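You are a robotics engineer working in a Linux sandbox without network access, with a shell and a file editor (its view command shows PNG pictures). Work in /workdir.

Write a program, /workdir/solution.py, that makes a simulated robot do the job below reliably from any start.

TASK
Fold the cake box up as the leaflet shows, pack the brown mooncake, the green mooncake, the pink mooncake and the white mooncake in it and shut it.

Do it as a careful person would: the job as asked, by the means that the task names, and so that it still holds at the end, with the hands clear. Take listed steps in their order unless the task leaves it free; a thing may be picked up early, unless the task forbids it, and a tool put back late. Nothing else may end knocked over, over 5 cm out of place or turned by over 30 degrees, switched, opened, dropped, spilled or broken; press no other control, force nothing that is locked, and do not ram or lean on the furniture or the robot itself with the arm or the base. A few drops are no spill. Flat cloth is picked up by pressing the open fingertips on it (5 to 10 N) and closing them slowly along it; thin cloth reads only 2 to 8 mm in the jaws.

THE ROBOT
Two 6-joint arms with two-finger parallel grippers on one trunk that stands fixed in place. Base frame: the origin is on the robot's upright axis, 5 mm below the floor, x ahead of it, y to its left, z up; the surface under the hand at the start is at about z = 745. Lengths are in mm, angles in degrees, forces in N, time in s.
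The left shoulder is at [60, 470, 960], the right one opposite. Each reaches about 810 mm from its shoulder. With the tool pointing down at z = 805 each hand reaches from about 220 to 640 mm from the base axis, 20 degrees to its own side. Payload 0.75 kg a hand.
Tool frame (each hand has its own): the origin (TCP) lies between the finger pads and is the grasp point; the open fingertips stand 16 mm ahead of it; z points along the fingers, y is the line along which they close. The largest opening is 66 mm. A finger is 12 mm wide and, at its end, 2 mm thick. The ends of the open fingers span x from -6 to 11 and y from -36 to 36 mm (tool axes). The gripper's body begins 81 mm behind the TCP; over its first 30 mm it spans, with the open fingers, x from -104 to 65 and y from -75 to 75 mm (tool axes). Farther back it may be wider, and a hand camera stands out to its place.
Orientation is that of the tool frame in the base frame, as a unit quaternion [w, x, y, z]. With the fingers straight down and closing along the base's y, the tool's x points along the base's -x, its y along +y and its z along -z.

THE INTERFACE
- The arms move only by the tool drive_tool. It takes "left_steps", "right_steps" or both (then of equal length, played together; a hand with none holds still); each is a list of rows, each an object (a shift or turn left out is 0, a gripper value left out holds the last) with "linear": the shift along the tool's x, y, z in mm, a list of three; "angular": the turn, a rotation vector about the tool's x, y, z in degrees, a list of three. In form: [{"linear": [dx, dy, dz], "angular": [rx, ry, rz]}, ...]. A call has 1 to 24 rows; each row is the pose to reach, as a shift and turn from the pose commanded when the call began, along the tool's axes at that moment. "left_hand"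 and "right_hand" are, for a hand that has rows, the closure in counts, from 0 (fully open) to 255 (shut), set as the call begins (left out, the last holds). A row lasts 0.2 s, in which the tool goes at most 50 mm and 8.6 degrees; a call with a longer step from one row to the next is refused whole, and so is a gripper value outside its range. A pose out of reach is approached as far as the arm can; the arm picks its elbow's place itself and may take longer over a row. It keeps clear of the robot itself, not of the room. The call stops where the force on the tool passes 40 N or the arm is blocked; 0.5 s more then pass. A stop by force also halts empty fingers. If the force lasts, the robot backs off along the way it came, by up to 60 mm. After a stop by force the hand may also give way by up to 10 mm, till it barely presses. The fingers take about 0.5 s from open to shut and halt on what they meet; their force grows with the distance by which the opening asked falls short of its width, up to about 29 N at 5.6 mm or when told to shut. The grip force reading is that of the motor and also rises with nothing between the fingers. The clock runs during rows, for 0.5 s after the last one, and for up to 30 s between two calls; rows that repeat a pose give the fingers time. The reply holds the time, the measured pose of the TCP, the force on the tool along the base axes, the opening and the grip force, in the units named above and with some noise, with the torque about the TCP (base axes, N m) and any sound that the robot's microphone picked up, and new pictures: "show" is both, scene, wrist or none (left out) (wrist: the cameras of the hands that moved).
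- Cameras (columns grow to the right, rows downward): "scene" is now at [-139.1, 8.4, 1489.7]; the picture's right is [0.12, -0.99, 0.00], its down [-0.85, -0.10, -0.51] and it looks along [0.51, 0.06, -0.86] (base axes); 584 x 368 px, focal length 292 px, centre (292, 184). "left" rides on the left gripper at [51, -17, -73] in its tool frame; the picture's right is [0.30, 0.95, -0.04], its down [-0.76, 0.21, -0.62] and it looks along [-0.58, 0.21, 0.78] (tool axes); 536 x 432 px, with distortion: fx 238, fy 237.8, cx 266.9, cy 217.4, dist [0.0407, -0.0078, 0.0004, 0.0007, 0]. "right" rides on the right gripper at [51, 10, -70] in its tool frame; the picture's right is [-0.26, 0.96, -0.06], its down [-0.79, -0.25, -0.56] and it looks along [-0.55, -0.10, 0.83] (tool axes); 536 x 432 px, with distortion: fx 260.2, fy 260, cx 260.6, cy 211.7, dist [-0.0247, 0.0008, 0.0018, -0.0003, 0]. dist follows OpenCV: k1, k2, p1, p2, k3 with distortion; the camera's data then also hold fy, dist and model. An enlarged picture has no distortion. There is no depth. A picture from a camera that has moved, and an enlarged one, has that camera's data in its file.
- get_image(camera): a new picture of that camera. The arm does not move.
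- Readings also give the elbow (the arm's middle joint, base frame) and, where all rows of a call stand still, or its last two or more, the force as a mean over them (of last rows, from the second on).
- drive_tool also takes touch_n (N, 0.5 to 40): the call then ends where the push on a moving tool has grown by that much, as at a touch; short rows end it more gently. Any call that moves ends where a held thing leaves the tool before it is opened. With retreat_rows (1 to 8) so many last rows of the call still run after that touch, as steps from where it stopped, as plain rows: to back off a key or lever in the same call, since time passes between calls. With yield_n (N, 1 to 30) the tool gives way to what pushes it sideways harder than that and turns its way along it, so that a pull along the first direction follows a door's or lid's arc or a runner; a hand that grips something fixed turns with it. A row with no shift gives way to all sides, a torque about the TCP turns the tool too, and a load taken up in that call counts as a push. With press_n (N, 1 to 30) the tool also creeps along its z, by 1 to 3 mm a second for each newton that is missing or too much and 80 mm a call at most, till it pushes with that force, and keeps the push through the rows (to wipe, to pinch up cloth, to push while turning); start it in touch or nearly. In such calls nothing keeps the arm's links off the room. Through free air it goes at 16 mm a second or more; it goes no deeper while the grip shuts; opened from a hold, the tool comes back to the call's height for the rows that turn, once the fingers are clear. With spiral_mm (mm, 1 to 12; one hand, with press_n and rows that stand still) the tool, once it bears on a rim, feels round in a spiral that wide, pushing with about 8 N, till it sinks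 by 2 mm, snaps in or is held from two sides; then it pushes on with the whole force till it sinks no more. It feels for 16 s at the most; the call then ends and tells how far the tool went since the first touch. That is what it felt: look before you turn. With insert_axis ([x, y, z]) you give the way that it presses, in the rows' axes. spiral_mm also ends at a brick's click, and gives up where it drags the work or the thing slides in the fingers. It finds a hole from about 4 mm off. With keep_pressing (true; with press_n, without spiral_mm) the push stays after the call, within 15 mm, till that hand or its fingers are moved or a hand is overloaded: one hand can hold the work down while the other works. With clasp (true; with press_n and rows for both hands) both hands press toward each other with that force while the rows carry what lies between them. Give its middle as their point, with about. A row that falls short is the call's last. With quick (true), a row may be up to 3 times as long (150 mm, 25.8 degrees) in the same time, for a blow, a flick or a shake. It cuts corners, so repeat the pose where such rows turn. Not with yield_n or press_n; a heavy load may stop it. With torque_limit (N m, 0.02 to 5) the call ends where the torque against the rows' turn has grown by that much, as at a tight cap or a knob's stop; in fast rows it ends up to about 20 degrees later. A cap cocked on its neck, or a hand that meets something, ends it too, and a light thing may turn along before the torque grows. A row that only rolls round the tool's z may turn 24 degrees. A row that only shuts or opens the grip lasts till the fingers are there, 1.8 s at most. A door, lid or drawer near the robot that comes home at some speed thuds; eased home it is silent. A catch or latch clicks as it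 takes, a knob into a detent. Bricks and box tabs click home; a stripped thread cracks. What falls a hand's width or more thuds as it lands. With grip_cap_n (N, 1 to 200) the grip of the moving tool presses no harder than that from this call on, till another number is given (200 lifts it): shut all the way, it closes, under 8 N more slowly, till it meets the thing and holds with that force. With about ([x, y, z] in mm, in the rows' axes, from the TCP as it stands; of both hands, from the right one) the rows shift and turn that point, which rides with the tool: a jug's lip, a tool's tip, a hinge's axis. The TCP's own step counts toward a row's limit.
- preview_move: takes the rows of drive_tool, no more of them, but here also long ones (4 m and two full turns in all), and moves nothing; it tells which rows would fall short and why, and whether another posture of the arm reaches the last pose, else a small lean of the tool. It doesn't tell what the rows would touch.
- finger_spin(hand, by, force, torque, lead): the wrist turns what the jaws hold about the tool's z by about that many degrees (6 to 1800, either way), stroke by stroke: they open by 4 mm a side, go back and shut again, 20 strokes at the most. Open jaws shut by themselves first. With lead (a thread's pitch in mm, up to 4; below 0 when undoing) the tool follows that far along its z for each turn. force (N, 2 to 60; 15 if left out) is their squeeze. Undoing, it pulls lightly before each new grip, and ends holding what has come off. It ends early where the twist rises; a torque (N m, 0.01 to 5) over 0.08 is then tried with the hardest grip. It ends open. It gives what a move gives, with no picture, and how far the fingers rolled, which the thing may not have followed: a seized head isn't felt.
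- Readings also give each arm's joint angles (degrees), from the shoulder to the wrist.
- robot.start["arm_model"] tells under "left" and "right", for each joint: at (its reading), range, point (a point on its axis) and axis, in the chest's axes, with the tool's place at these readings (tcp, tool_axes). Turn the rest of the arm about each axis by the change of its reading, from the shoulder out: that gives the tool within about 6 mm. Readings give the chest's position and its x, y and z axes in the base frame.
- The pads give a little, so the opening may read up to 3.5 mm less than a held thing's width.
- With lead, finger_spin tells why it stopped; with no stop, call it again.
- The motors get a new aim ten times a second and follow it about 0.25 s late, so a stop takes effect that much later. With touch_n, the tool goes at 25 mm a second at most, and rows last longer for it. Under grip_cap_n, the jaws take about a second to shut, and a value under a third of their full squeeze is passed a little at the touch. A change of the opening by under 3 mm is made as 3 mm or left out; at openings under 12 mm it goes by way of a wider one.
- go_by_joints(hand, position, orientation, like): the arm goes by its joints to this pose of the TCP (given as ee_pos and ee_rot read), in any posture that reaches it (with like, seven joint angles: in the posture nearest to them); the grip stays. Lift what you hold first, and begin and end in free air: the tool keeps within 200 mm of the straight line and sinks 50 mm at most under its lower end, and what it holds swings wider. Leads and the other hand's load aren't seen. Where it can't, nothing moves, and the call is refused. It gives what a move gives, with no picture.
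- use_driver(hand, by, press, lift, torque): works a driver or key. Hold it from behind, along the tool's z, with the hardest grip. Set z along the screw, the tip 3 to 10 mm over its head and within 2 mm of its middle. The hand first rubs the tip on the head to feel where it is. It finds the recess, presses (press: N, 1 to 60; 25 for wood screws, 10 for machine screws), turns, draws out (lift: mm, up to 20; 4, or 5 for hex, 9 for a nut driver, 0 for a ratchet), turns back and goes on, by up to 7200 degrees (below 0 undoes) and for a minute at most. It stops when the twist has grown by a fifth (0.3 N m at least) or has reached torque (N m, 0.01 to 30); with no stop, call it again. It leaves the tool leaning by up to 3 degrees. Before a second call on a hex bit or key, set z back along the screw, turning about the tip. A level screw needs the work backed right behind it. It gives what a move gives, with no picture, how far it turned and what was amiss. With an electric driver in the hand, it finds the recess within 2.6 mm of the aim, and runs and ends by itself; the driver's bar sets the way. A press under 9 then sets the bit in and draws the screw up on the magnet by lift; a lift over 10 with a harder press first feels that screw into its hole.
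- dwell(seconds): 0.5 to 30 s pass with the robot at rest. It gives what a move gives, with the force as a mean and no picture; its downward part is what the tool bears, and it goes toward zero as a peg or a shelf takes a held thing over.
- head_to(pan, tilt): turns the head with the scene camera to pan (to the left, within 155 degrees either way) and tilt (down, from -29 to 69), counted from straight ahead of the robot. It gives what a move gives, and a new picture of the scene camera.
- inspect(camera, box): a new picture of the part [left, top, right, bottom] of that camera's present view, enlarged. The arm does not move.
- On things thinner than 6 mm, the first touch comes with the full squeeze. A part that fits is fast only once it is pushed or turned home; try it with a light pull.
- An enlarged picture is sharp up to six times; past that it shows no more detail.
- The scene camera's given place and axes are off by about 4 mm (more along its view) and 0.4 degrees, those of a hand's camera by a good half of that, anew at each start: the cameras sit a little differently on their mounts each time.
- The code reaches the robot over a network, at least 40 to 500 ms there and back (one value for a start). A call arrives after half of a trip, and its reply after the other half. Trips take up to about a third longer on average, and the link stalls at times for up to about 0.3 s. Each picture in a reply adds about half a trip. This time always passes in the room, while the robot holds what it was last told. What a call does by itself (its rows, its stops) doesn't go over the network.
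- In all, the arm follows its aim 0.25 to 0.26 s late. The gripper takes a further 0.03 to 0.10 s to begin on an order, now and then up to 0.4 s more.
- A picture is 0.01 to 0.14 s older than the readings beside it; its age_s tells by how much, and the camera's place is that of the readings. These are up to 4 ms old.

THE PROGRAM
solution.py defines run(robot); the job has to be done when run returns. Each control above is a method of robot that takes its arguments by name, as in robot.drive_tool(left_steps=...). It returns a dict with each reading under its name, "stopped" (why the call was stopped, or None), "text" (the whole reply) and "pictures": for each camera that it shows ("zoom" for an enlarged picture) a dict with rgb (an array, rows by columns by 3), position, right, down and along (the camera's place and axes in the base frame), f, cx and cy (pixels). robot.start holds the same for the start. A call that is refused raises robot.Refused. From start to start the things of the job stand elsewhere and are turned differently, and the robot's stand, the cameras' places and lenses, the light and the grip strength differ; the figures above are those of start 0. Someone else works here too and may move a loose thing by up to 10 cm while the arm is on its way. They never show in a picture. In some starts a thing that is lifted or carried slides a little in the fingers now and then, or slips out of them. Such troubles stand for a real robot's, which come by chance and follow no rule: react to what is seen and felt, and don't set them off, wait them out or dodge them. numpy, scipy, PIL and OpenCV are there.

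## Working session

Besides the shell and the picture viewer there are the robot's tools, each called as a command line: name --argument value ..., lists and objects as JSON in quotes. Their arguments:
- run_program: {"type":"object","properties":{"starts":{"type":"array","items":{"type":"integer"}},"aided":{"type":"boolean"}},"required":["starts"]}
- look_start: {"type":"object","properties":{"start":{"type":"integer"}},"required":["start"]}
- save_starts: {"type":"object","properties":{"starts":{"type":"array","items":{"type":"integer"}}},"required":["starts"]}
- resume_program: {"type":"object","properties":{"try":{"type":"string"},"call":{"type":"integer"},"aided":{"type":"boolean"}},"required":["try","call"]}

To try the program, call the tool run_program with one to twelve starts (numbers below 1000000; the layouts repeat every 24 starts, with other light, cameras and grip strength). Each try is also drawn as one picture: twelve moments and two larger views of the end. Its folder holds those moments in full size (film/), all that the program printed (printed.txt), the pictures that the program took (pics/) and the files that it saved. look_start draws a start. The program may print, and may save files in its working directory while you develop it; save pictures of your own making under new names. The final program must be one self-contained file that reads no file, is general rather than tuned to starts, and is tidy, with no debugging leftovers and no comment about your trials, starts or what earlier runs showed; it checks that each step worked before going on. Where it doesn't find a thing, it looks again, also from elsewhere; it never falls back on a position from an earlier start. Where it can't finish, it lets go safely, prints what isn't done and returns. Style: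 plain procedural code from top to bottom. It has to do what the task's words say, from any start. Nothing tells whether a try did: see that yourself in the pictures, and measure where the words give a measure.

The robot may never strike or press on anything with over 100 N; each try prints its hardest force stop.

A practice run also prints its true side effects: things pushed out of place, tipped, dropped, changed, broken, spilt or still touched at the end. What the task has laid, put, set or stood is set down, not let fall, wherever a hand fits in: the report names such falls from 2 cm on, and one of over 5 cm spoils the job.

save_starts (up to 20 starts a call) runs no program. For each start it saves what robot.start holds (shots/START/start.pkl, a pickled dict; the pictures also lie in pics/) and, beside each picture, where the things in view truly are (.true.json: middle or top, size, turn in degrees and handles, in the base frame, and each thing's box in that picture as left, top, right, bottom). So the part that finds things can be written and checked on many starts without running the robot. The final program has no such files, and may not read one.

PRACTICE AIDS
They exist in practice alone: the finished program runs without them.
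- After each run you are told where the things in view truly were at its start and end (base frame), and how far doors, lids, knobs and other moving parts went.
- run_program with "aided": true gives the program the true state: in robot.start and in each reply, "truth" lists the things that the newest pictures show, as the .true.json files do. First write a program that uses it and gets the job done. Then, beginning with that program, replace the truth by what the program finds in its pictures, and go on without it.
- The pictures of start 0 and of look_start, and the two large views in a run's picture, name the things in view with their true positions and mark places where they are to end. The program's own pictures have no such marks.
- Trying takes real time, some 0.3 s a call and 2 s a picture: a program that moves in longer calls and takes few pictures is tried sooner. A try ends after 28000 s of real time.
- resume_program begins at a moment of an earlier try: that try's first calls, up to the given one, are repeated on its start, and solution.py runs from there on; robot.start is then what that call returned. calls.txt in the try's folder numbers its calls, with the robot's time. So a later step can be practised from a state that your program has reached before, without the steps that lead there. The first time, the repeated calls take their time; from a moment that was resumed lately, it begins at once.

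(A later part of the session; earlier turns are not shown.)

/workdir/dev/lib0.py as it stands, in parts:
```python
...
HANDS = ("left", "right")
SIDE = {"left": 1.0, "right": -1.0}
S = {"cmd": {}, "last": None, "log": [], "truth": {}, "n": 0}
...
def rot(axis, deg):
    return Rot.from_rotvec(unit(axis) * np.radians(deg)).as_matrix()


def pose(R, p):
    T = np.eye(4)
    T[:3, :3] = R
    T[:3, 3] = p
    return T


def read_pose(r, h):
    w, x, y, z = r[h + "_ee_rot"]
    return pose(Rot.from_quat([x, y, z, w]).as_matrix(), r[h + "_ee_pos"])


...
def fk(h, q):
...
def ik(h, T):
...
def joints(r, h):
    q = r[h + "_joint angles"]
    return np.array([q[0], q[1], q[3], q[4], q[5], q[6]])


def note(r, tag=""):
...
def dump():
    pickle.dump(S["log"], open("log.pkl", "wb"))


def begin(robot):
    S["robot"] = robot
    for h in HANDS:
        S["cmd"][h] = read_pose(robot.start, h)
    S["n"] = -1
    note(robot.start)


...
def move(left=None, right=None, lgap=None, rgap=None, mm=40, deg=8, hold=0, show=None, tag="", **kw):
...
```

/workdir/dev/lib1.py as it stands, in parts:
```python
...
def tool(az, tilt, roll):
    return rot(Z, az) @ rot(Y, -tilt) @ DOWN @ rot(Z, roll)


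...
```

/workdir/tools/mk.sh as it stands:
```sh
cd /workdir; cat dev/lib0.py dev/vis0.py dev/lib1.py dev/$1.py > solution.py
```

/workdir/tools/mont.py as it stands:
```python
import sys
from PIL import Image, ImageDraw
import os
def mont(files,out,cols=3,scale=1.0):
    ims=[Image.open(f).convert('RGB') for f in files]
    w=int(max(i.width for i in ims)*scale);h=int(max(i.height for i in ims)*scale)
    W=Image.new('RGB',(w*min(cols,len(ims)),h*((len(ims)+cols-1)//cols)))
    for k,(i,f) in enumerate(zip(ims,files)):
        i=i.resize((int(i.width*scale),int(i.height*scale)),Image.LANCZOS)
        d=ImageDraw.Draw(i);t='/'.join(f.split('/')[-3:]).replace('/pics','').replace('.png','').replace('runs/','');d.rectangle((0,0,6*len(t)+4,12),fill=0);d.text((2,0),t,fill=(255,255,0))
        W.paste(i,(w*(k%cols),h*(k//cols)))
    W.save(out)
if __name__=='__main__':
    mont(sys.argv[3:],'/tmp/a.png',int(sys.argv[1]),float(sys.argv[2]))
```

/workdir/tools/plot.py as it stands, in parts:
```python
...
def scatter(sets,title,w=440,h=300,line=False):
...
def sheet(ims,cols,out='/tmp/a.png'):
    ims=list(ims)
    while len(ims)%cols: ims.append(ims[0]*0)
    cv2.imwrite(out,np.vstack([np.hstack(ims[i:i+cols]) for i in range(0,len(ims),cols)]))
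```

View /workdir/runs/010_start12/film.png

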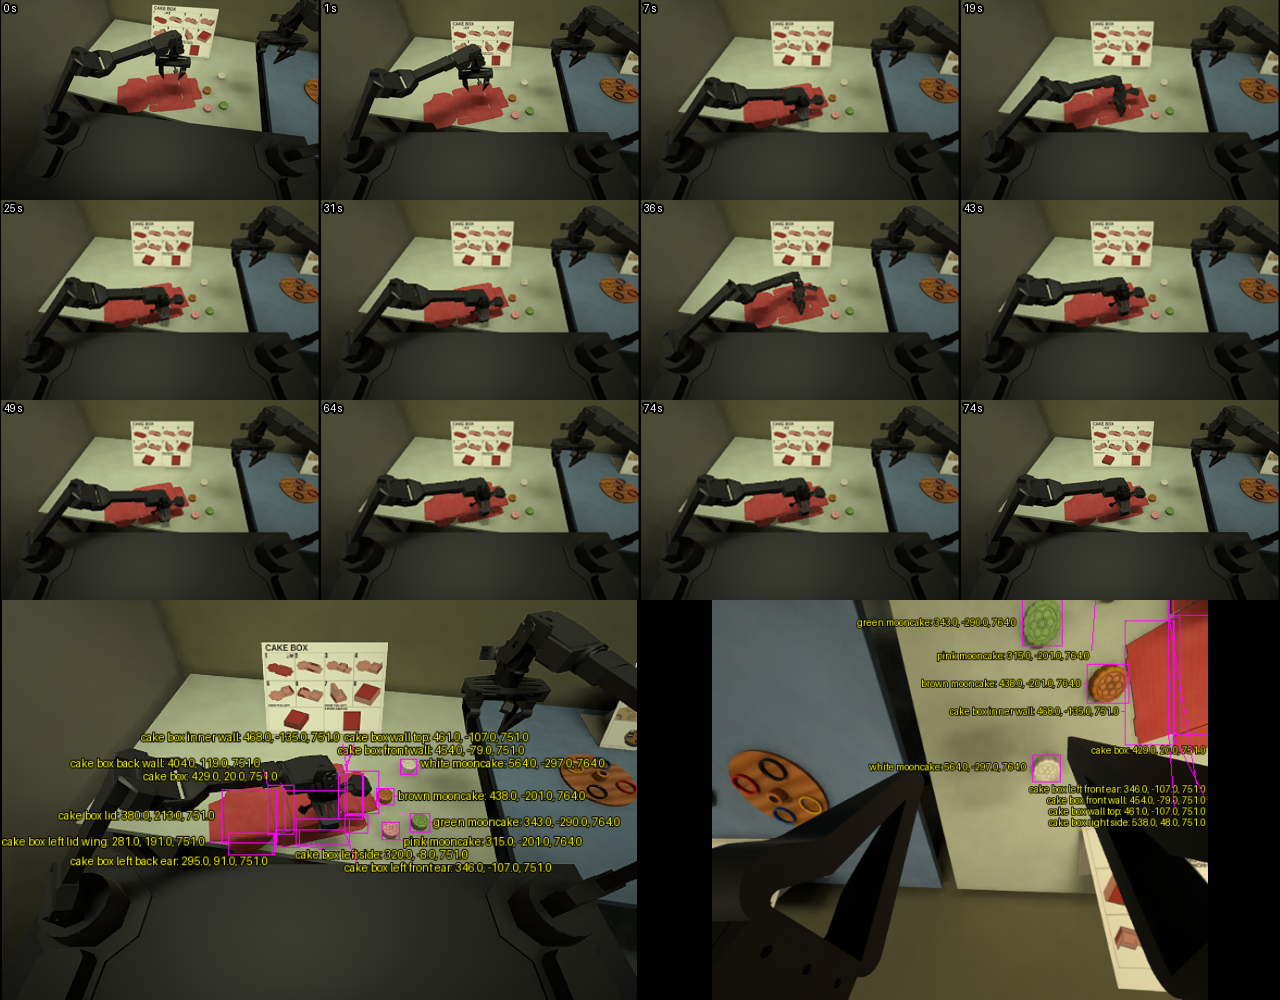

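```bash
cd /workdir && ls runs/003_start2/pics runs/004_start12/pics pics; cat runs/003_start2/solution.py | tail -30
```

```text
pics:

runs/003_start2/pics:
000_left.json
000_left.png
000_right.json
000_right.png
000_scene.json
000_scene.png
001_left.json
001_left.png
001_scene.json
001_scene.png
002_zoom.json
002_zoom.png
003_zoom.json
003_zoom.png
004_zoom.json
004_zoom.png
005_zoom.json
005_zoom.png
006_zoom.json
006_zoom.png
007_zoom.json
007_zoom.png
008_zoom.json
008_zoom.png

runs/004_start12/pics:
000_left.json
000_left.png
000_right.json
000_right.png
000_scene.json
000_scene.png
001_scene.json
001_scene.png
003_left.json
003_left.png
003_right.json
003_right.png
003_scene.json
003_scene.png
004_zoom.json
004_zoom.png
005_zoom.json
005_zoom.png
006_zoom.json
006_zoom.png
007_zoom.json
007_zoom.png
008_zoom.json
008_zoom.png
009_zoom.json
009_zoom.png
010_zoom.json
010_zoom.png
011_left.json
011_left.png
013_zoom.json
013_zoom.png
014_zoom.json
014_zoom.png
015_left.json
015_left.png
016_zoom.json
016_zoom.png
017_left.json
017_left.png
018_zoom.json
018_zoom.png
019_left.json
019_left.png
021_zoom.json
021_zoom.png
022_left.json
022_left.png
023_zoom.json
023_zoom.png
024_zoom.json
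024_zoom.png
027_left.json
027_left.png
028_zoom.json
028_zoom.png
029_zoom.json
029_zoom.png
import numpy as np
from PIL import Image
def run(robot):
    print([m for m in dir(robot) if not m.startswith('_')])
    print(robot.start.get('truth'))
    r=robot.drive_tool(left_steps=[{"linear":[i*10,i*25,0]} for i in range(1,13)],show='both')
    print(r['text'])
    for i,b in enumerate([[285,45,410,145],[295,55,350,95],[345,58,402,98],[290,80,345,120],[340,85,400,125],[290,100,390,140],[215,125,345,230]]):
        r=robot.inspect(camera='scene',box=b)
        print(r['text'])
        print({k:v for k,v in r['pictures']['zoom'].items() if k!='rgb'}, r['pictures']['zoom']['rgb'].shape)
    print(r.get('truth'))
```

```bash
cd /workdir && python3 tools/mont.py 2 1.2 runs/003_start2/pics/00{2,3,4,5,6,7}_zoom.png
```

```text
(no output)
```

View /tmp/a.png

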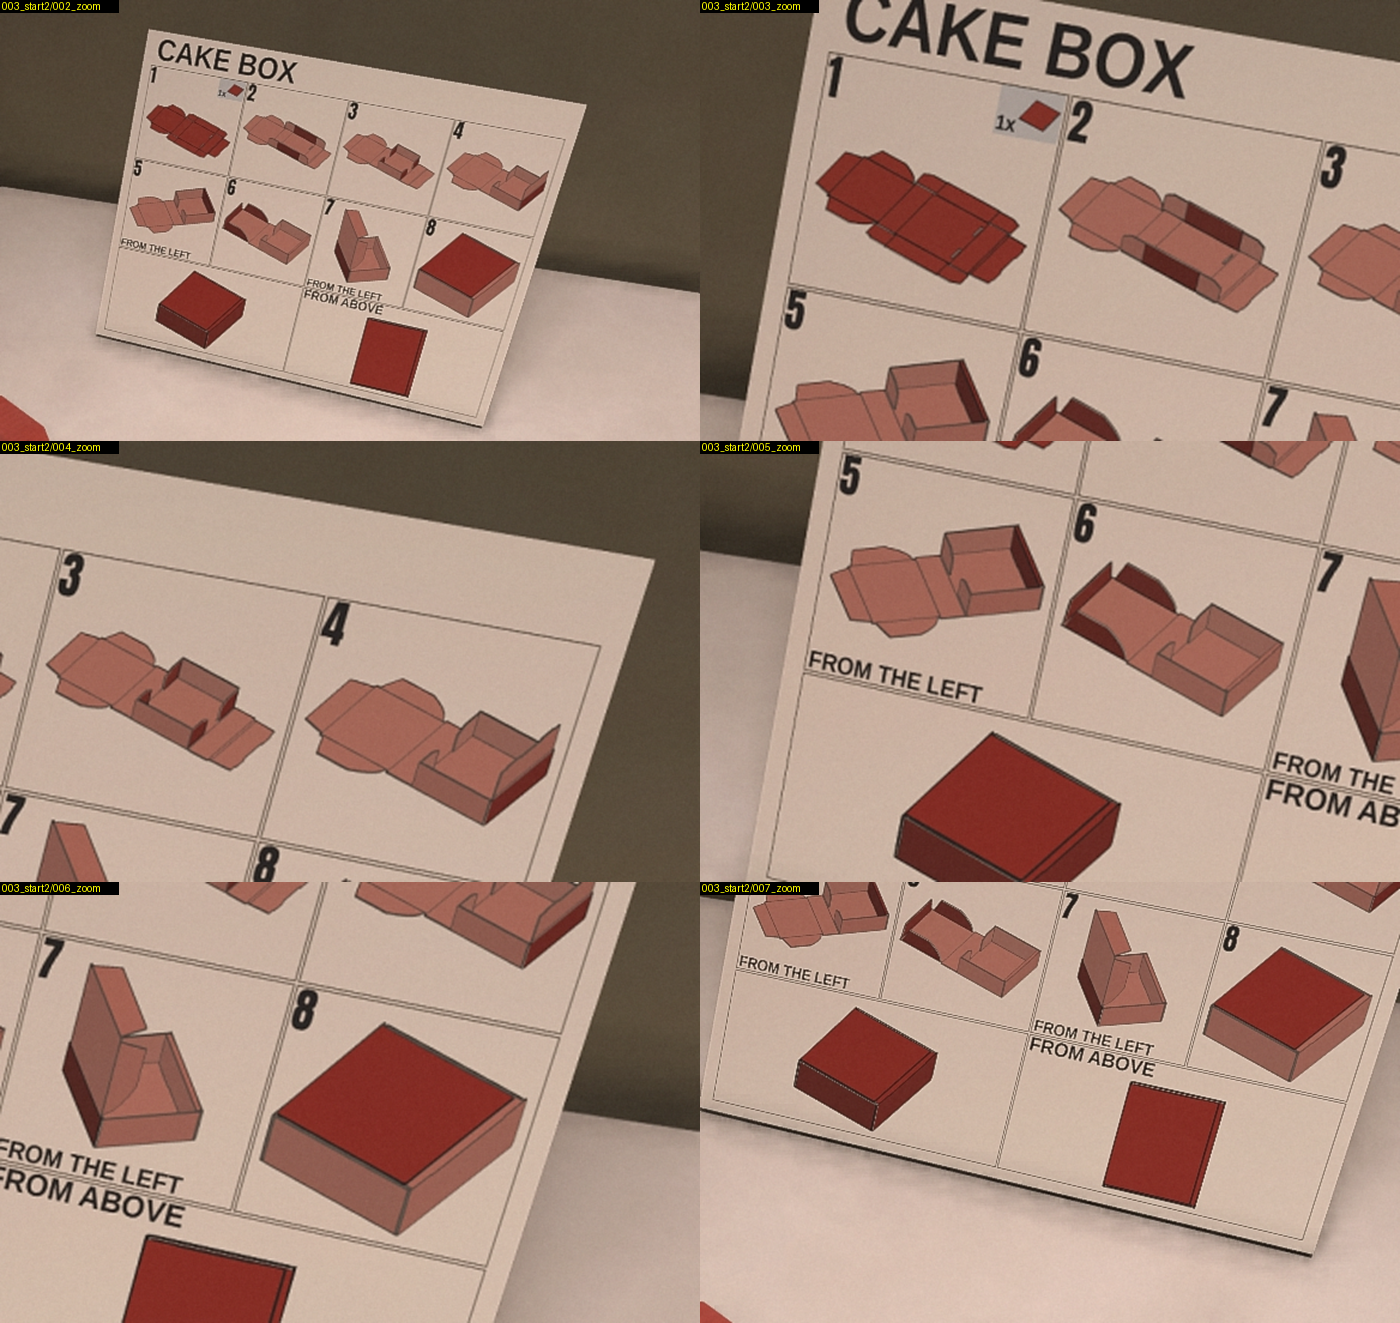

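```bash
cd /workdir && cat > dev/e5.py <<'EOF'

def quat(R):
    x,y,z,w=Rot.from_matrix(R).as_quat(); return [w,x,y,z]
def run(robot):
    begin(robot)
    rng=np.random.default_rng(1)
    for k,(p,az,tilt) in enumerate((([330,250,950],-30,0),([480,170,860],-35,0),([560,140,860],-40,35),([330,400,850],0,20))):
        q={}
        for h in HANDS:
            s=SIDE[h]
            T=pose(tool(az*s,tilt,0),[p[0],p[1]*s,p[2]])
            r=robot.go_by_joints(hand=h,position=T[:3,3].tolist(),orientation=quat(T[:3,:3]))
            S['cmd'][h]=T
            note(r,'gbj')
            if k==0: print(r['text']); print({a:b for a,b in r.items() if a not in('text','pictures','truth')})
            q[h]=ik(h,T)[0]
        q0={h:q[h].copy() for h in HANDS}
        for i in range(36):
            if i%6==5:
                note(robot.dwell(seconds=3),'dwell');continue
            for h in HANDS:
                q[h]=q0[h]+np.clip(q[h]-q0[h]+rng.normal(0,1,6)*[2,1.5,1.5,3,3,3],-np.array([5,3,3,8,8,8]),[5,3,3,8,8,8])
            move(left=fk('left',q['left'])[0],right=fk('right',q['right'])[0],tag='rnd',mm=12 if i%2 else 40,deg=3 if i%2 else 8)
    dump()
EOF
sh tools/mk.sh e5
```

```text
(no output)
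```

run_program --starts '[12,13]' --aided true

```text
start 12: the program ran to its end; ended at 239 s after 152 calls; force stops 0; side effects: none; picture: runs/011_start12/film.png
truly, at the start (base frame, mm): cake box middle [416.0, 22.0, 751.0], turned 14.0 degrees; brown mooncake middle [438.0, -201.0, 764.0], turned 20.0 degrees; cake box inside top [416.0, 24.0, 752.0], turned 14.0 degrees; green mooncake middle [343.0, -290.0, 764.0], turned -156.0 degrees; pink mooncake middle [315.0, -201.0, 764.0], turned 108.0 degrees; white mooncake middle [564.0, -297.0, 764.0], turned 137.0 degrees; cake box left side middle [308.0, -5.0, 751.0], turned to 0.0 degrees (shut 90.0, open 0.0); cake box left back ear middle [283.0, 94.0, 751.0], turned to 0.0 degrees (shut 90.0, open 0.0); cake box back wall middle [391.0, 121.0, 751.0], turned to -0.0 degrees (shut 90.0, open 0.0); cake box left front ear middle [333.0, -105.0, 751.0], turned to -0.0 degrees (shut 90.0, open 0.0); cake box front wall middle [441.0, -77.0, 751.0], turned to -0.0 degrees (shut 90.0, open 0.0); cake box wall top middle [449.0, -105.0, 751.0], turned to -0.0 degrees (shut 90.0, open 0.0); cake box right side middle [525.0, 50.0, 751.0], turned to -0.0 degrees (shut 90.0, open 0.0); cake box inner wall middle [455.0, -132.0, 751.0], turned to -0.0 degrees (shut 90.0, open 0.0); cake box left lid wing middle [268.0, 194.0, 751.0], turned to 0.0 degrees (shut 90.0, open 0.0); cake box right back ear middle [500.0, 148.0, 751.0], turned to 0.0 degrees (shut 90.0, open 0.0)
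truly, at the end (base frame, mm): cake box middle [416.0, 22.0, 751.0], turned 14.0 degrees; brown mooncake middle [438.0, -201.0, 764.0], turned 20.0 degrees; cake box inside top [416.0, 24.0, 752.0], turned 14.0 degrees; green mooncake middle [343.0, -290.0, 764.0], turned -156.0 degrees; pink mooncake middle [315.0, -201.0, 764.0], turned 108.0 degrees; white mooncake middle [564.0, -297.0, 764.0], turned 137.0 degrees; cake box lid flap middle [345.0, 305.0, 751.0], turned to 0.0 degrees (shut 90.0, open 0.0); cake box lid middle [368.0, 216.0, 751.0], turned to -0.0 degrees (shut 90.0, open 0.0); cake box right lid wing middle [465.0, 243.0, 751.0], turned to 0.0 degrees (shut 90.0, open 0.0); cake box left lid wing middle [268.0, 194.0, 751.0], turned to 0.0 degrees (shut 90.0, open 0.0); cake box left front ear middle [333.0, -105.0, 751.0], turned to -0.0 degrees (shut 90.0, open 0.0); cake box inner wall middle [455.0, -132.0, 751.0], turned to -0.0 degrees (shut 90.0, open 0.0); cake box wall top middle [449.0, -105.0, 751.0], turned to -0.0 degrees (shut 90.0, open 0.0); cake box back wall middle [391.0, 121.0, 751.0], turned to -0.0 degrees (shut 90.0, open 0.0); cake box front wall middle [441.0, -77.0, 751.0], turned to -0.0 degrees (shut 90.0, open 0.0); cake box right back ear middle [500.0, 148.0, 751.0], turned to 0.0 degrees (shut 90.0, open 0.0)
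truly, parts that move: cake box left side turns from 90 (shut) to 0 (open) degrees: 0 at the start, 0 to 0 on the way, 0 at the end; cake box left back ear turns from 90 (shut) to 0 (open) degrees: 0 at the start, 0 to 0 on the way, 0 at the end; cake box back wall turns from 90 (shut) to 0 (open) degrees: -0 at the start, -0 to -0 on the way, -0 at the end; cake box left front ear turns from 90 (shut) to 0 (open) degrees: -0 at the start, -0 to -0 on the way, -0 at the end; cake box front wall turns from 90 (shut) to 0 (open) degrees: -0 at the start, -0 to -0 on the way, -0 at the end; cake box wall top turns from 90 (shut) to 0 (open) degrees: -0 at the start, -0 to -0 on the way, -0 at the end; cake box right side turns from 90 (shut) to 0 (open) degrees: -0 at the start, -0 to -0 on the way, -0 at the end; cake box inner wall turns from 90 (shut) to 0 (open) degrees: -0 at the start, -0 to -0 on the way, -0 at the end
 [19.9, -3.1, 0.0, 90.6, 0.2, 93.6, 19.8]
right_elbow: [100.8, -454.9, 1263.0]
chest position: [0.1, 0.0, 960.2]
chest axes: [[1.0, 0.0, 0.0], [0.0, 1.0, 0.0], [0.0, 0.0, 1.0]]
head pan, tilt: [7.4, 56.5]
{'stopped': None, 't': 2.1, 'left_ee_pos': [328.3, 248.3, 941.7], 'left_ee_rot': [-0.012, 0.259, 0.966, 0.007], 'left_force': [5.9, -7.4, -0.6], 'left_wrist_torque': [-0.02, 0.13, 0.13], 'left_finger_gap': 65.9, 'left_grip_force': 0.0, 'left_joint angles': [39.6, 3.2, 0.0, 109.3, -0.1, 69.1, 9.7], 'left_elbow': [119.2, 420.9, 1256.0], 'right_ee_pos': [378.7, -353.7, 1076.4], 'right_ee_rot': [-0.009, -0.001, 1.0, -0.002], 'right_force': [-2.1, -0.4, -1.7], 'right_wrist_torque': [0.09, -0.13, 0.04], 'right_finger_gap': 65.9, 'right_grip_force': 0.2, 'right_joint angles': [19.9, -3.1, 0.0, 90.6, 0.2, 93.6, 19.8], 'right_elbow': [100.8, -454.9, 1263.0],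 'chest position': [0.1, 0.0, 960.2], 'chest axes': [[1.0, 0.0, 0.0], [0.0, 1.0, 0.0], [0.0, 0.0, 1.0]], 'head pan, tilt': [7.4, 56.5]}
t: 3.5
left_ee_pos: [328.1, 248.5, 941.6]
left_ee_rot: [-0.012, 0.259, 0.966, 0.007]
left_force: [6.3, -7.3, -0.1]
left_wrist_torque: [0.01, 0.17, 0.11]
left_finger_gap: 65.9
left_grip_force: 0.1
left_joint angles: [39.6, 3.2, 0.0, 109.4, -0.1, 69.1, 9.6]
left_elbow: [119.2, 420.9, 1256.0]
right_ee_pos: [329.6, -251.1, 948.4]
right_ee_rot: [-0.005, -0.254, 0.967, -0.003]
right_force: [1.0, 0.6, 3.7]
right_wrist_torque: [-0.02, 0.1, -0.16]
right_finger_gap: 65.9
right_grip_force: 0.0
right_joint angles: [39.1, 2.0, 0.0, 109.4, -0.1, 69.2, 9.7]
right_elbow: [114.2, -426.0, 1257.9]
chest position: [0.1, 0.0, 960.2]
chest axes: [[1.0, 0.0, 0.0], [0.0, 1.0, 0.0], [0.0, 0.0, 1.0]]
head pan, tilt: [7.4, 56.5]
{'stopped': None, 't': 3.5, 'left_ee_pos': [328.1, 248.5, 941.6], 'left_ee_rot': [-0.012, 0.259, 0.966, 0.007], 'left_force': [6.3, -7.3, -0.1], 'left_wrist_torque': [0.01, 0.17, 0.11], 'left_finger_gap': 65.9, 'left_grip_force': 0.1, 'left_joint angles': [39.6, 3.2, 0.0, 109.4, -0.1, 69.1, 9.6], 'left_elbow': [119.2, 420.9, 1256.0], 'right_ee_pos': [329.6, -251.1, 948.4], 'right_ee_rot': [-0.005, -0.254, 0.967, -0.003], 'right_force': [1.0, 0.6, 3.7], 'right_wrist_torque': [-0.02, 0.1, -0.16], 'right_finger_gap': 65.9, 'right_grip_force': 0.0, 'right_joint angles': [39.1, 2.0, 0.0, 109.4, -0.1, 69.2, 9.7], 'right_elbow': [114.2, -426.0, 1257.9], 'chest position': [0.1, 0.0, 960.2], 'chest axes': [[1.0, 0.0, 0.0], [0.0, 1.0, 0.0], [0.0, 0.0, 1.0]], 'head pan, tilt': [7.4, 56.5]}

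start 13: the program ran to its end; ended at 217 s after 152 calls; force stops 0; side effects: none; picture: runs/011_start13/film.png
truly, at the start (base frame, mm): cake box middle [433.0, 76.0, 742.0], turned 20.0 degrees; brown mooncake middle [263.0, -230.0, 755.0], turned 6.0 degrees; cake box inside top [433.0, 77.0, 744.0], turned 20.0 degrees; green mooncake middle [437.0, -328.0, 755.0], turned -60.0 degrees; pink mooncake middle [557.0, -183.0, 755.0], turned 54.0 degrees; white mooncake middle [360.0, -149.0, 755.0], turned 117.0 degrees; cake box left side middle [328.0, 37.0, 742.0], turned to -0.0 degrees (shut 90.0, open 0.0); cake box left back ear middle [293.0, 133.0, 742.0], turned to 0.0 degrees (shut 90.0, open 0.0); cake box left front ear middle [363.0, -59.0, 742.0], turned to -0.0 degrees (shut 90.0, open 0.0); cake box back wall middle [398.0, 172.0, 742.0], turned to -0.0 degrees (shut 90.0, open 0.0); cake box left lid wing middle [269.0, 231.0, 742.0], turned to 0.0 degrees (shut 90.0, open 0.0); cake box front wall middle [468.0, -21.0, 742.0], turned to -0.0 degrees (shut 90.0, open 0.0); cake box wall top middle [478.0, -48.0, 742.0], turned to -0.0 degrees (shut 90.0, open 0.0); cake box lid middle [365.0, 263.0, 742.0], turned to 0.0 degrees (shut 90.0, open 0.0); cake box inner wall middle [488.0, -74.0, 742.0], turned to -0.0 degrees (shut 90.0, open 0.0); cake box right side middle [539.0, 114.0, 742.0], turned to -0.0 degrees (shut 90.0, open 0.0)
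truly, at the end (base frame, mm): cake box middle [433.0, 76.0, 742.0], turned 20.0 degrees; brown mooncake middle [263.0, -230.0, 755.0], turned 6.0 degrees; cake box inside top [433.0, 77.0, 744.0], turned 20.0 degrees; green mooncake middle [437.0, -328.0, 755.0], turned -60.0 degrees; pink mooncake middle [557.0, -183.0, 755.0], turned 54.0 degrees; white mooncake middle [360.0, -149.0, 755.0], turned 117.0 degrees; cake box lid flap middle [334.0, 350.0, 742.0], turned to 0.0 degrees (shut 90.0, open 0.0); cake box lid middle [365.0, 263.0, 742.0], turned to 0.0 degrees (shut 90.0, open 0.0); cake box right lid wing middle [460.0, 300.0, 742.0], turned to 0.0 degrees (shut 90.0, open 0.0); cake box left lid wing middle [269.0, 231.0, 742.0], turned to 0.0 degrees (shut 90.0, open 0.0); cake box back wall middle [398.0, 172.0, 742.0], turned to -0.0 degrees (shut 90.0, open 0.0); cake box right back ear middle [504.0, 209.0, 742.0], turned to 0.0 degrees (shut 90.0, open 0.0); cake box left back ear middle [293.0, 133.0, 742.0], turned to 0.0 degrees (shut 90.0, open 0.0); cake box left front ear middle [363.0, -59.0, 742.0], turned to -0.0 degrees (shut 90.0, open 0.0); cake box inner wall middle [488.0, -74.0, 742.0], turned to -0.0 degrees (shut 90.0, open 0.0); cake box wall top middle [478.0, -48.0, 742.0], turned to -0.0 degrees (shut 90.0, open 0.0)
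truly, parts that move: cake box left side turns from 90 (shut) to 0 (open) degrees: -0 at the start, -0 to -0 on the way, -0 at the end; cake box left back ear turns from 90 (shut) to 0 (open) degrees: 0 at the start, 0 to 0 on the way, 0 at the end; cake box left front ear turns from 90 (shut) to 0 (open) degrees: -0 at the start, -0 to -0 on the way, -0 at the end; cake box back wall turns from 90 (shut) to 0 (open) degrees: -0 at the start, -0 to -0 on the way, -0 at the end; cake box left lid wing turns from 90 (shut) to 0 (open) degrees: 0 at the start, 0 to 0 on the way, 0 at the end; cake box front wall turns from 90 (shut) to 0 (open) degrees: -0 at the start, -0 to -0 on the way, -0 at the end; cake box wall top turns from 90 (shut) to 0 (open) degrees: -0 at the start, -0 to -0 on the way, -0 at the end; cake box lid turns from 90 (shut) to 0 (open) degrees: 0 at the start, 0 to 0 on the way, 0 at the end
: [24.3, 8.3, 0.0, 84.7, 0.0, 88.2, 24.0]
right_elbow: [153.0, -428.0, 1248.0]
chest position: [0.0, 0.0, 960.0]
chest axes: [[1.0, 0.0, 0.0], [0.0, 1.0, 0.0], [0.0, 0.0, 1.0]]
head pan, tilt: [-18.9, 56.8]
{'stopped': None, 't': 1.8, 'left_ee_pos': [328.3, 248.9, 941.6], 'left_ee_rot': [-0.01, 0.259, 0.966, 0.005], 'left_force': [7.0, -6.6, 0.5], 'left_wrist_torque': [0.06, 0.04, 0.11], 'left_finger_gap': 65.9, 'left_grip_force': 0.2, 'left_joint angles': [39.5, 3.1, 0.0, 109.5, -0.1, 68.9, 9.5], 'left_elbow': [117.9, 421.8, 1256.0], 'right_ee_pos': [422.8, -306.2, 1032.7], 'right_ee_rot': [-0.01, -0.003, 1.0, -0.004], 'right_force': [1.8, 0.9, -0.1], 'right_wrist_torque': [-0.08, 0.09, -0.03], 'right_finger_gap': 65.9, 'right_grip_force': 0.0, 'right_joint angles': [24.3, 8.3, 0.0, 84.7, 0.0, 88.2, 24.0], 'right_elbow': [153.0, -428.0, 1248.0], 'chest position':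 [0.0, 0.0, 960.0], 'chest axes': [[1.0, 0.0, 0.0], [0.0, 1.0, 0.0], [0.0, 0.0, 1.0]], 'head pan, tilt': [-18.9, 56.8]}
t: 3.0
left_ee_pos: [328.1, 249.2, 941.3]
left_ee_rot: [-0.01, 0.259, 0.966, 0.005]
left_force: [7.0, -7.6, 0.5]
left_wrist_torque: [0.11, 0.07, 0.12]
left_finger_gap: 65.9
left_grip_force: 0.0
left_joint angles: [39.5, 3.0, 0.0, 109.6, -0.1, 68.8, 9.5]
left_elbow: [117.9, 421.8, 1256.0]
right_ee_pos: [329.9, -251.1, 942.3]
right_ee_rot: [-0.01, -0.254, 0.967, -0.005]
right_force: [7.7, 5.7, -0.1]
right_wrist_torque: [-0.03, 0.11, -0.16]
right_finger_gap: 65.9
right_grip_force: 0.0
right_joint angles: [39.1, 2.9, 0.0, 109.5, -0.1, 68.9, 9.7]
right_elbow: [117.8, -422.9, 1256.9]
chest position: [0.0, 0.0, 960.0]
chest axes: [[1.0, 0.0, 0.0], [0.0, 1.0, 0.0], [0.0, 0.0, 1.0]]
head pan, tilt: [-18.9, 56.8]
{'stopped': None, 't': 3.0, 'left_ee_pos': [328.1, 249.2, 941.3], 'left_ee_rot': [-0.01, 0.259, 0.966, 0.005], 'left_force': [7.0, -7.6, 0.5], 'left_wrist_torque': [0.11, 0.07, 0.12], 'left_finger_gap': 65.9, 'left_grip_force': 0.0, 'left_joint angles': [39.5, 3.0, 0.0, 109.6, -0.1, 68.8, 9.5], 'left_elbow': [117.9, 421.8, 1256.0], 'right_ee_pos': [329.9, -251.1, 942.3], 'right_ee_rot': [-0.01, -0.254, 0.967, -0.005], 'right_force': [7.7, 5.7, -0.1], 'right_wrist_torque': [-0.03, 0.11, -0.16], 'right_finger_gap': 65.9, 'right_grip_force': 0.0, 'right_joint angles': [39.1, 2.9, 0.0, 109.5, -0.1, 68.9, 9.7], 'right_elbow': [117.8, -422.9, 1256.9], 'chest position': [0.0, 0.0, 960.0], 'chest axes': [[1.0, 0.0, 0.0], [0.0, 1.0, 0.0], [0.0, 0.0, 1.0]], 'head pan, tilt': [-18.9, 56.8]}
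```

```bash
cd /workdir && cat tools/plot.py && cat > /tmp/d.py <<'EOF'
import sys,pickle
sys.path[:0]=['/workdir/tools']
exec(open('/workdir/dev/lib0.py').read())
np.set_printoptions(precision=2)
for st in (12,13):
  L=pickle.load(open(f'/workdir/runs/011_start{st}/log.pkl','rb'))
  for h in HANDS:
    if (st,h)!=(12,'left'): continue
    prev=None
    for e in L[1:60]:
        q=joints(e['r'],h); c=ik(h,e['cmd'][h])[0]; qp=ik(h,read_pose(e['r'],h))[0]
        if prev is not None: print(f"{e['tag']:6s} {e['r']['t']:6.1f}", 'dq',' '.join(f'{x:6.1f}' for x in q-prev),' err',' '.join(f'{x:6.2f}' for x in q-c), ' p',' '.join(f'{x:6.2f}' for x in qp-q))
        prev=q
EOF
python3 /tmp/d.py
```

```text
import numpy as np,cv2
def scatter(sets,title,w=440,h=300,line=False):
    im=np.full((h,w,3),255,np.uint8)
    A=np.vstack([np.c_[s[0],s[1]] for s in sets]);lo=np.nanmin(A,0);hi=np.nanmax(A,0);sp=np.maximum(hi-lo,1e-6)
    f=lambda x,y:(int(40+(x-lo[0])/sp[0]*(w-50)),int(h-20-(y-lo[1])/sp[1]*(h-40)))
    cv2.line(im,f(0,lo[1]),f(0,hi[1]),(200,200,200));cv2.line(im,f(lo[0],0),f(hi[0],0),(200,200,200))
    cols=[(255,0,0),(0,0,255),(0,160,0),(0,140,255),(200,0,200),(0,0,0),(160,160,0)]
    for k,s in enumerate(sets):
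        pts=[f(x,y) for x,y in zip(s[0],s[1]) if np.isfinite(x+y)]
        for p in pts: cv2.circle(im,p,2,cols[k%7],-1)
        if line: cv2.polylines(im,[np.array(pts)],False,cols[k%7])
    cv2.putText(im,title,(60,12),0,.45,(0,0,0))
    for t,p in ((lo[0],(40,h-4)),(hi[0],(w-50,h-4)),(lo[1],(0,h-22)),(hi[1],(0,24))): cv2.putText(im,f'{t:.2f}',p,0,.4,(0,0,0))
    return im
def sheet(ims,cols,out='/tmp/a.png'):
    ims=list(ims)
    while len(ims)%cols: ims.append(ims[0]*0)
    cv2.imwrite(out,np.vstack([np.hstack(ims[i:i+cols]) for i in range(0,len(ims),cols)]))
gbj       3.5 dq    0.0    0.0    0.1    0.0    0.0   -0.1  err   0.43   1.48  -0.05  -0.10   0.28   0.43  p   0.05  -0.00  -0.06  -0.07  -0.05   0.10
rnd       4.4 dq    0.0    0.1    0.4   -3.4    2.2    0.6  err  -0.26   0.34  -0.15   0.41  -0.24  -0.31  p   0.01  -0.03   0.06   0.01  -0.01  -0.01
rnd       5.5 dq   -0.8    0.0    0.2    1.1    0.4   -0.3  err   0.41   0.59   0.77  -0.29   0.04   0.26  p   0.05  -0.05   0.08  -0.05  -0.09   0.11
rnd       6.6 dq   -4.2   -2.1   -0.2   -1.0    0.9    0.1  err   0.43   1.32   0.84  -0.02   0.30  -0.29  p   0.08   0.04   0.09  -0.03  -0.16   0.14
rnd       7.7 dq   -0.2   -1.1    0.0    0.2   -3.8   -1.7  err   0.23   1.38   0.59  -0.15   0.18   0.06  p   0.01  -0.06   0.05  -0.02  -0.10  -0.08
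rnd       8.7 dq    0.7    0.2    0.0   -2.2    1.9   -1.2  err  -0.26   0.24   0.10   0.11  -0.11   0.37  p   0.02   0.05  -0.02   0.01   0.03   0.01
dwell    12.4 dq    0.0    0.0    0.0    0.0    0.0    0.0  err  -0.26   0.24   0.10   0.11  -0.11   0.37  p   0.02   0.05  -0.02   0.01   0.03   0.01
rnd      13.5 dq    0.2    0.5   -0.7   -2.5    0.9   -1.3  err  -0.17   0.33   0.88   0.10   0.19   0.47  p  -0.03   0.02   0.03   0.04  -0.11   0.06
rnd      14.7 dq   -0.9    1.0    0.0    2.5   -1.3   -4.2  err   0.23   0.20   0.50  -0.09  -0.08   0.43  p  -0.01  -0.05  -0.05   0.02   0.05  -0.08
rnd      15.8 dq    1.2    1.4   -0.7    0.0    1.4    0.5  err  -0.34   0.58   0.76  -0.08  -0.01  -0.48  p  -0.05  -0.10   0.10   0.10  -0.14   0.06
rnd      16.9 dq    0.0    0.0   -1.1    0.9   -1.5    2.7  err  -0.06   0.53   0.85  -0.18   0.44  -0.37  p   0.00  -0.03   0.06   0.04  -0.16   0.16
rnd      17.8 dq    3.5    0.0   -0.1    0.4   -0.7    2.9  err  -0.07   0.70   0.75  -0.22   0.31  -0.02  p  -0.03   0.06  -0.04   0.05  -0.03   0.01
dwell    21.5 dq    0.0    0.0    0.0    0.2   -0.2    0.0  err  -0.07   0.70   0.75  -0.02   0.11  -0.02  p  -0.09   0.01   0.02   0.03  -0.04  -0.10
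rnd      22.4 dq    2.8   -1.7    0.0    1.9    7.1   -3.0  err  -0.32   1.29   0.75   0.03  -0.42  -0.02  p   0.09   0.12  -0.13  -0.11   0.04   0.14
rnd      23.5 dq   -0.3   -0.1    0.0   -2.2   -0.5   -2.7  err   0.19   0.77   0.75   0.37   0.04   0.13  p  -0.04  -0.05   0.03   0.12  -0.07   0.03
rnd      24.4 dq    0.3    0.0    0.0    0.8    0.9   -0.9  err  -0.53   1.40   0.75  -0.11   0.09  -0.07  p  -0.00  -0.05   0.03   0.03  -0.15   0.06
rnd      25.7 dq   -1.5    0.0    0.0    0.1    0.0   -0.1  err   0.32   1.16   0.75  -0.00  -0.02  -0.17  p  -0.04  -0.06  -0.01   0.05   0.01   0.07
rnd      26.6 dq   -1.0   -0.1    0.0    0.1   -0.1    0.5  err   0.50   1.25   0.75  -0.23  -0.03  -0.20  p   0.01   0.00  -0.07  -0.00   0.05  -0.05
dwell    30.3 dq   -0.1    0.0    0.0    0.1    0.0    0.0  err   0.40   1.25   0.75  -0.13  -0.03  -0.20  p   0.02  -0.04  -0.02   0.01   0.01   0.05
rnd      31.4 dq    0.1    0.0    0.0    8.5    0.2   -0.1  err  -0.48   1.01   0.75  -0.24   0.08   0.23  p   0.03  -0.13   0.09   0.02  -0.20  -0.00
rnd      32.5 dq    2.0   -1.5    0.0   -4.3   -0.2    0.0  err  -0.41   1.08   0.68   0.31  -0.12  -0.28  p   0.01   0.04  -0.04   0.00  -0.05   0.06
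rnd      33.4 dq   -0.5    0.0    0.0    4.8   -2.7    0.0  err   0.44   1.08   0.75  -0.49   0.08   0.23  p  -0.01  -0.06   0.02   0.09  -0.10   0.04
rnd      34.5 dq   -1.0    0.0    0.0    0.5   -0.9    1.6  err   0.32   1.08   0.75  -0.16   0.06  -0.43  p   0.06  -0.00  -0.01   0.02  -0.17   0.10
rnd      35.5 dq   -2.2    0.0    0.1    1.0   -1.4   -1.5  err   0.40   1.08   0.31  -0.37  -0.14   0.33  p   0.09  -0.07   0.09  -0.08  -0.10   0.16
dwell    39.2 dq    0.0    0.0    0.0    0.1    0.0    0.0  err   0.40   1.08   0.31  -0.27  -0.14   0.33  p   0.03  -0.00   0.02  -0.02  -0.01  -0.09
rnd      40.1 dq    0.0    0.0    0.1   -4.4    4.8   -0.1  err   0.21   1.08   0.10   0.15  -0.32   0.23  p   0.00   0.01  -0.06   0.02   0.02   0.06
rnd      41.4 dq    0.0    0.0    1.1   -1.3   -2.2    0.0  err  -0.28   1.08   0.19   0.26   0.08  -0.00  p   0.02  -0.04   0.04  -0.08  -0.03   0.03
rnd      42.4 dq    0.0    0.0    0.0   -0.4    2.4    0.0  err  -0.36   1.08   0.14   0.02  -0.12   0.23  p   0.07  -0.00   0.01  -0.05   0.01   0.07
rnd      43.5 dq    2.0    0.0   -1.1    1.5    0.2   -0.3  err  -0.08   1.08   0.95  -0.36   0.08  -0.07  p  -0.07  -0.12   0.09   0.02  -0.10   0.03
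rnd      44.6 dq   -2.3    0.0   -0.1    3.0   -0.1    2.1  err   0.40   1.08   0.85  -0.36  -0.02  -0.32  p   0.03  -0.09   0.08  -0.02  -0.13   0.10
dwell    48.3 dq    0.0    0.0    0.0    0.1    0.1    0.2  err   0.40   1.08   0.85  -0.26   0.08  -0.12  p  -0.03  -0.12   0.12   0.04  -0.17   0.06
rnd      49.2 dq   -1.2   -0.1    0.0   -1.8    0.1   -0.1  err   0.39   0.98   0.85   0.04   0.18   0.65  p   0.04  -0.07   0.12   0.03  -0.15  -0.03
rnd      50.6 dq   -1.5    0.0    0.0   -0.3   -4.0   -0.9  err   0.15   0.98   0.85   0.08   0.38  -0.14  p  -0.02  -0.04   0.09  -0.03  -0.20   0.03
rnd      51.5 dq   -0.4    0.0    0.0   -0.3   -1.7    2.3  err   0.13   0.98   0.85   0.35   0.24  -0.66  p   0.04   0.03  -0.05  -0.02   0.02   0.05
rnd      52.6 dq    0.5    1.5    0.0    0.2   -3.1    1.9  err  -0.34   0.08   0.85  -0.24   0.44  -0.54  p  -0.05  -0.02   0.04   0.04  -0.16  -0.03
rnd      53.5 dq   -0.4    1.1    0.0   -4.4    1.6    1.3  err   0.23  -0.15   0.85   0.41  -0.49  -0.48  p   0.06   0.04  -0.04  -0.05  -0.02   0.07
dwell    57.2 dq    0.0    0.0    0.0   -0.1    0.1    0.0  err   0.23  -0.15   0.85   0.31  -0.39  -0.48  p   0.02   0.05  -0.01  -0.02  -0.01   0.05
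gbj      58.8 dq    0.9   36.4  -35.2    0.5    0.9   -7.0  err  -0.24   0.35   1.25  -0.20  -0.00   0.36  p  -0.02   0.01  -0.03  -0.00   0.05   0.01
gbj      60.4 dq    0.0    0.1   -0.2    0.0    0.0    0.0  err  -0.24   0.45   1.05  -0.20  -0.00   0.36  p   0.02   0.05  -0.03  -0.04   0.00   0.06
rnd      61.5 dq    1.2    1.4   -0.7    0.1   -0.2    2.8  err  -0.39   0.35   1.45   0.05  -0.32  -0.41  p   0.03  -0.03  -0.02   0.04  -0.10   0.08
rnd      62.9 dq   -0.4    1.7   -2.5   -3.4    2.1    2.9  err   0.29   0.55   0.85   0.25   0.23  -0.56  p   0.03  -0.12   0.22   0.03  -0.15   0.04
rnd      63.8 dq   -1.9    0.0    0.0    3.0    1.6   -1.4  err   0.19   0.83   0.85  -0.17   0.09   0.29  p   0.05  -0.13   0.17  -0.15  -0.21   0.15
rnd      64.9 dq    0.0    0.0   -0.1    2.0   -4.0   -1.6  err  -0.18   0.55   0.75  -0.39   0.21   0.35  p   0.01  -0.02  -0.01  -0.07  -0.02   0.10
rnd      65.8 dq    2.6    0.0   -0.1    2.6   -3.4   -1.1  err   0.05   2.06   0.65  -0.09   0.39   0.23  p  -0.03  -0.04   0.01  -0.07  -0.08   0.11
dwell    69.5 dq    0.0    0.0    0.0    0.1   -0.1    0.0  err   0.05   2.06   0.65   0.01   0.29   0.23  p  -0.02  -0.07   0.06  -0.09  -0.14   0.09
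rnd      70.5 dq    0.0    0.0    0.0    1.3    0.5   -0.9  err   0.33   1.97   0.65  -0.54  -0.14   0.38  p  -0.07  -0.05   0.11   0.13  -0.18  -0.01
rnd      71.8 dq    2.8    0.0   -0.1   -1.3    2.2   -0.2  err  -0.36   1.71   0.55   0.18   0.30   0.03  p   0.03   0.08  -0.08   0.05   0.05  -0.01
rnd      72.7 dq    0.6    0.0   -0.1   -0.1    2.4    5.9  err  -0.34   1.17   0.45  -0.08   0.05  -0.46  p   0.05   0.03   0.03  -0.07  -0.08   0.16
rnd      74.1 dq    0.0    0.0    0.0    3.7    5.1    0.5  err  -0.34   0.55   0.37  -0.20  -0.15  -0.20  p   0.02   0.02   0.05  -0.04  -0.15   0.04
rnd      75.0 dq    0.0    0.0    0.5   -2.2    0.1   -3.9  err   0.06   0.55   0.22   0.25  -0.02   0.47  p  -0.01   0.08  -0.10  -0.01  -0.04  -0.02
dwell    78.7 dq    0.0    0.0    0.0   -0.1    0.0   -0.2  err   0.06   0.55   0.22   0.15  -0.02   0.27  p  -0.00   0.01   0.08  -0.07  -0.21   0.01
rnd      79.6 dq   -0.1    0.2    1.0    0.8    1.8   -0.2  err   0.44   0.75  -0.28  -0.23   0.10   0.34  p  -0.01  -0.07   0.07   0.07  -0.14   0.01
rnd      80.9 dq    0.2    0.0    0.8   -0.9    0.0   -6.4  err  -0.24   0.75   0.26   0.01   0.10   0.35  p   0.02  -0.02  -0.03  -0.07  -0.06   0.05
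rnd      81.8 dq   -1.9    0.0   -0.8    1.7   -0.2    0.1  err   0.26   0.75   0.79  -0.30  -0.10  -0.33  p  -0.04  -0.07   0.03   0.05  -0.09   0.08
rnd      83.5 dq    0.9    0.0    0.5   -2.6   -0.1    1.6  err  -0.45   0.75   0.18   0.30  -0.20  -0.44  p   0.04  -0.01   0.01  -0.04  -0.09   0.10
rnd      84.7 dq   -2.3   -1.5   -1.2   -2.0   -1.4    2.0  err   0.21   2.24   0.92   0.00   0.13  -0.26  p  -0.06  -0.04   0.11   0.04  -0.17  -0.04
dwell    88.3 dq    0.0    0.0   -0.1   -0.1    0.0    0.1  err   0.21   2.24   0.82  -0.10   0.13  -0.16  p  -0.03  -0.00   0.01   0.01  -0.08   0.16
rnd      89.5 dq    0.0    0.0   -0.1    2.4   -0.5    3.2  err   0.17   0.76   1.05   0.05  -0.11  -0.35  p  -0.04   0.01  -0.02   0.01  -0.07  -0.03
```

```bash
cd /workdir && cat > /tmp/d.py <<'EOF'
import sys,pickle
sys.path[:0]=['/workdir/tools']
from plot import *
exec(open('/workdir/dev/lib0.py').read())
np.set_printoptions(precision=2)
D=[]
for st in (12,13):
  L=pickle.load(open(f'/workdir/runs/011_start{st}/log.pkl','rb'))
  for h in HANDS:
    prev=None;k=-1;rows=[]
    for e in L[1:]:
        q=joints(e['r'],h); c=ik(h,e['cmd'][h])[0]
        if e['tag']=='gbj': k+=.5
        T,el,wr=fk(h,q); sh=np.array([60,470*SIDE[h]])
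        u=rot(Z,-SIDE[h]*q[0])[:2,0]
        if e['tag']=='rnd': rows.append(np.r_[q-prev,q-c,k,(el[:2]-sh)@u,(wr[:2]-el[:2])@u,(T[:2,3]-wr[:2])@u])
        prev=q
    D.append(np.array(rows))
ims=[]
for j in (0,3,4,5):
    ims.append(scatter([(np.clip(d[:,j],-4,4),d[:,6+j]) for d in D],f'j{j}',w=350,h=260))
for j in (1,2):
  for k in range(4):
    ims.append(scatter([(d[d[:,12]==k,j],d[d[:,12]==k,6+j]) for d in D],f'j{j} post{k} {D[0][D[0][:,12]==k,13:].mean(0).round()}',w=350,h=260))
sheet(ims,4)
pickle.dump(D,open('/tmp/D.pkl','wb'))
EOF
python3 /tmp/d.py
```

```text
(no output)
```

View /tmp/a.png

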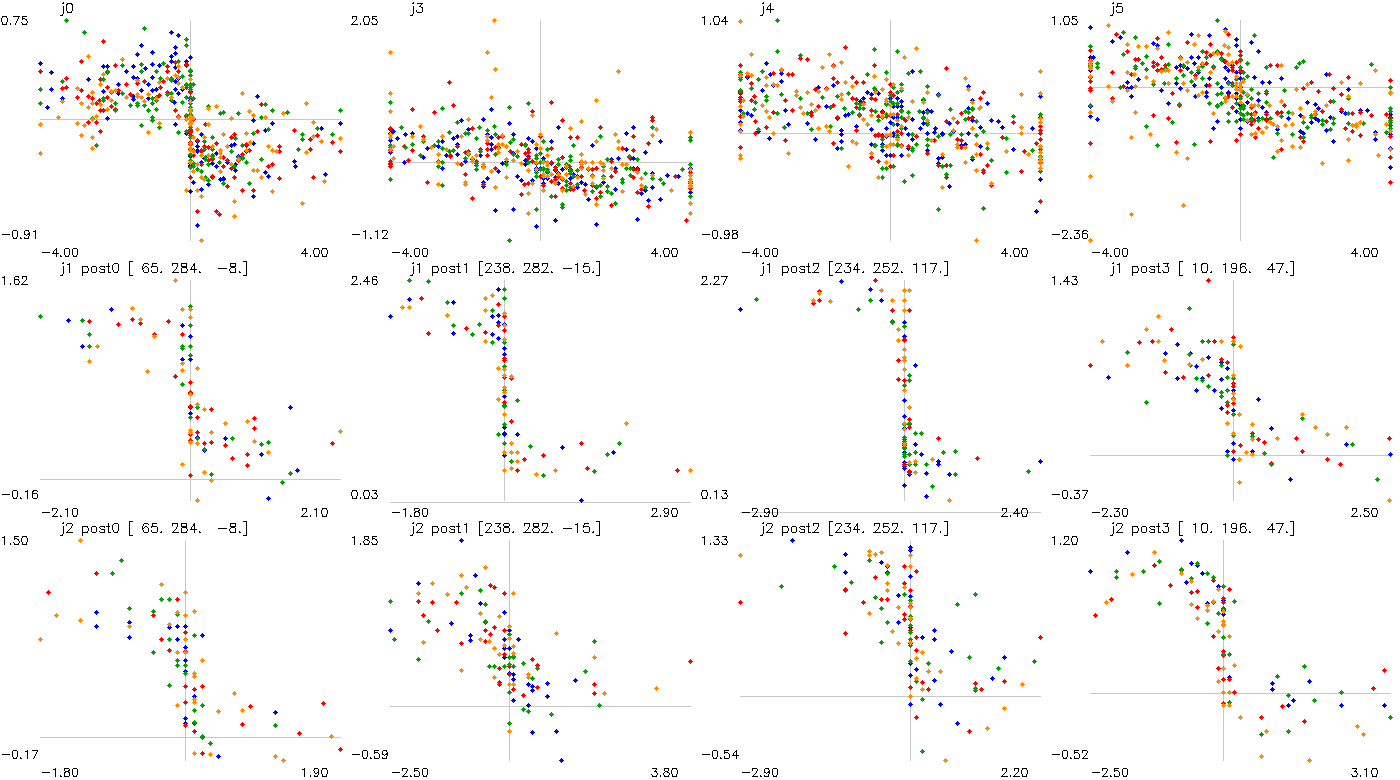

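```bash
cd /workdir && cat > /tmp/d2.py <<'EOF'
import pickle,numpy as np
np.set_printoptions(precision=4,suppress=True)
D=np.vstack(pickle.load(open('/tmp/D.pkl','rb')))
for j in range(6):
    for s in (1,-1):
        d=D[(s*D[:,j]>.25)&(s*D[:,j]<3)]
        cols={1:[13,14,15],2:[14,15],4:[15]}.get(j,[])
        A=np.c_[np.ones(len(d)),d[:,cols]/100]
        c=np.linalg.lstsq(A,d[:,6+j],rcond=None)[0]
        print(j,s,len(d),c,np.std(A@c-d[:,6+j]))
EOF
python3 /tmp/d2.py
cat > dev/e6.py <<'EOF'

def quat(R):
    x,y,z,w=Rot.from_matrix(R).as_quat(); return [w,x,y,z]
def run(robot):
    begin(robot)
    rng=np.random.default_rng(1)
    for k,(p,az,tilt) in enumerate((([420,200,880],-35,0),)):
        q={}
        for h in HANDS:
            s=SIDE[h]
            T=pose(tool(az*s,tilt,0),[p[0],p[1]*s,p[2]])
            r=robot.go_by_joints(hand=h,position=T[:3,3].tolist(),orientation=quat(T[:3,:3]))
            S['cmd'][h]=T
            note(r,'gbj')
            q[h]=ik(h,T)[0]
        for step,n,hold in ((.15,28,0),(.4,12,2),(.4,12,0)):
          for sg in (-1,1):
            for i in range(n):
                for h in HANDS:
                    q[h]=q[h]+sg*step*np.array([1,1,-1 if h=='left' else 1,1,1,1])
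                move(left=fk('left',q['left'])[0],right=fk('right',q['right'])[0],tag='rnd',hold=hold)
    dump()
EOF
sh tools/mk.sh e6
```

```text
0 1 142 [-0.2588] 0.19462382727007596
0 -1 153 [0.2225] 0.17512032709537745
1 1 95 [-0.2136  0.1303  0.134   0.0305] 0.17210124481451408
1 -1 95 [0.1731 0.5112 0.257  0.1077] 0.16035234486353456
2 1 100 [-0.7771  0.3358  0.0489] 0.26807035153689757
2 -1 143 [ 0.6298  0.1293 -0.0201] 0.24391603674590714
3 1 167 [-0.1215] 0.3182531496628213
3 -1 152 [0.1583] 0.3895421391535128
4 1 150 [-0.047   0.1691] 0.26047124016860657
4 -1 128 [0.1795 0.1513] 0.2274053358780382
5 1 138 [-0.3583] 0.3559241333440191
5 -1 160 [0.1387] 0.4738670282198803
```

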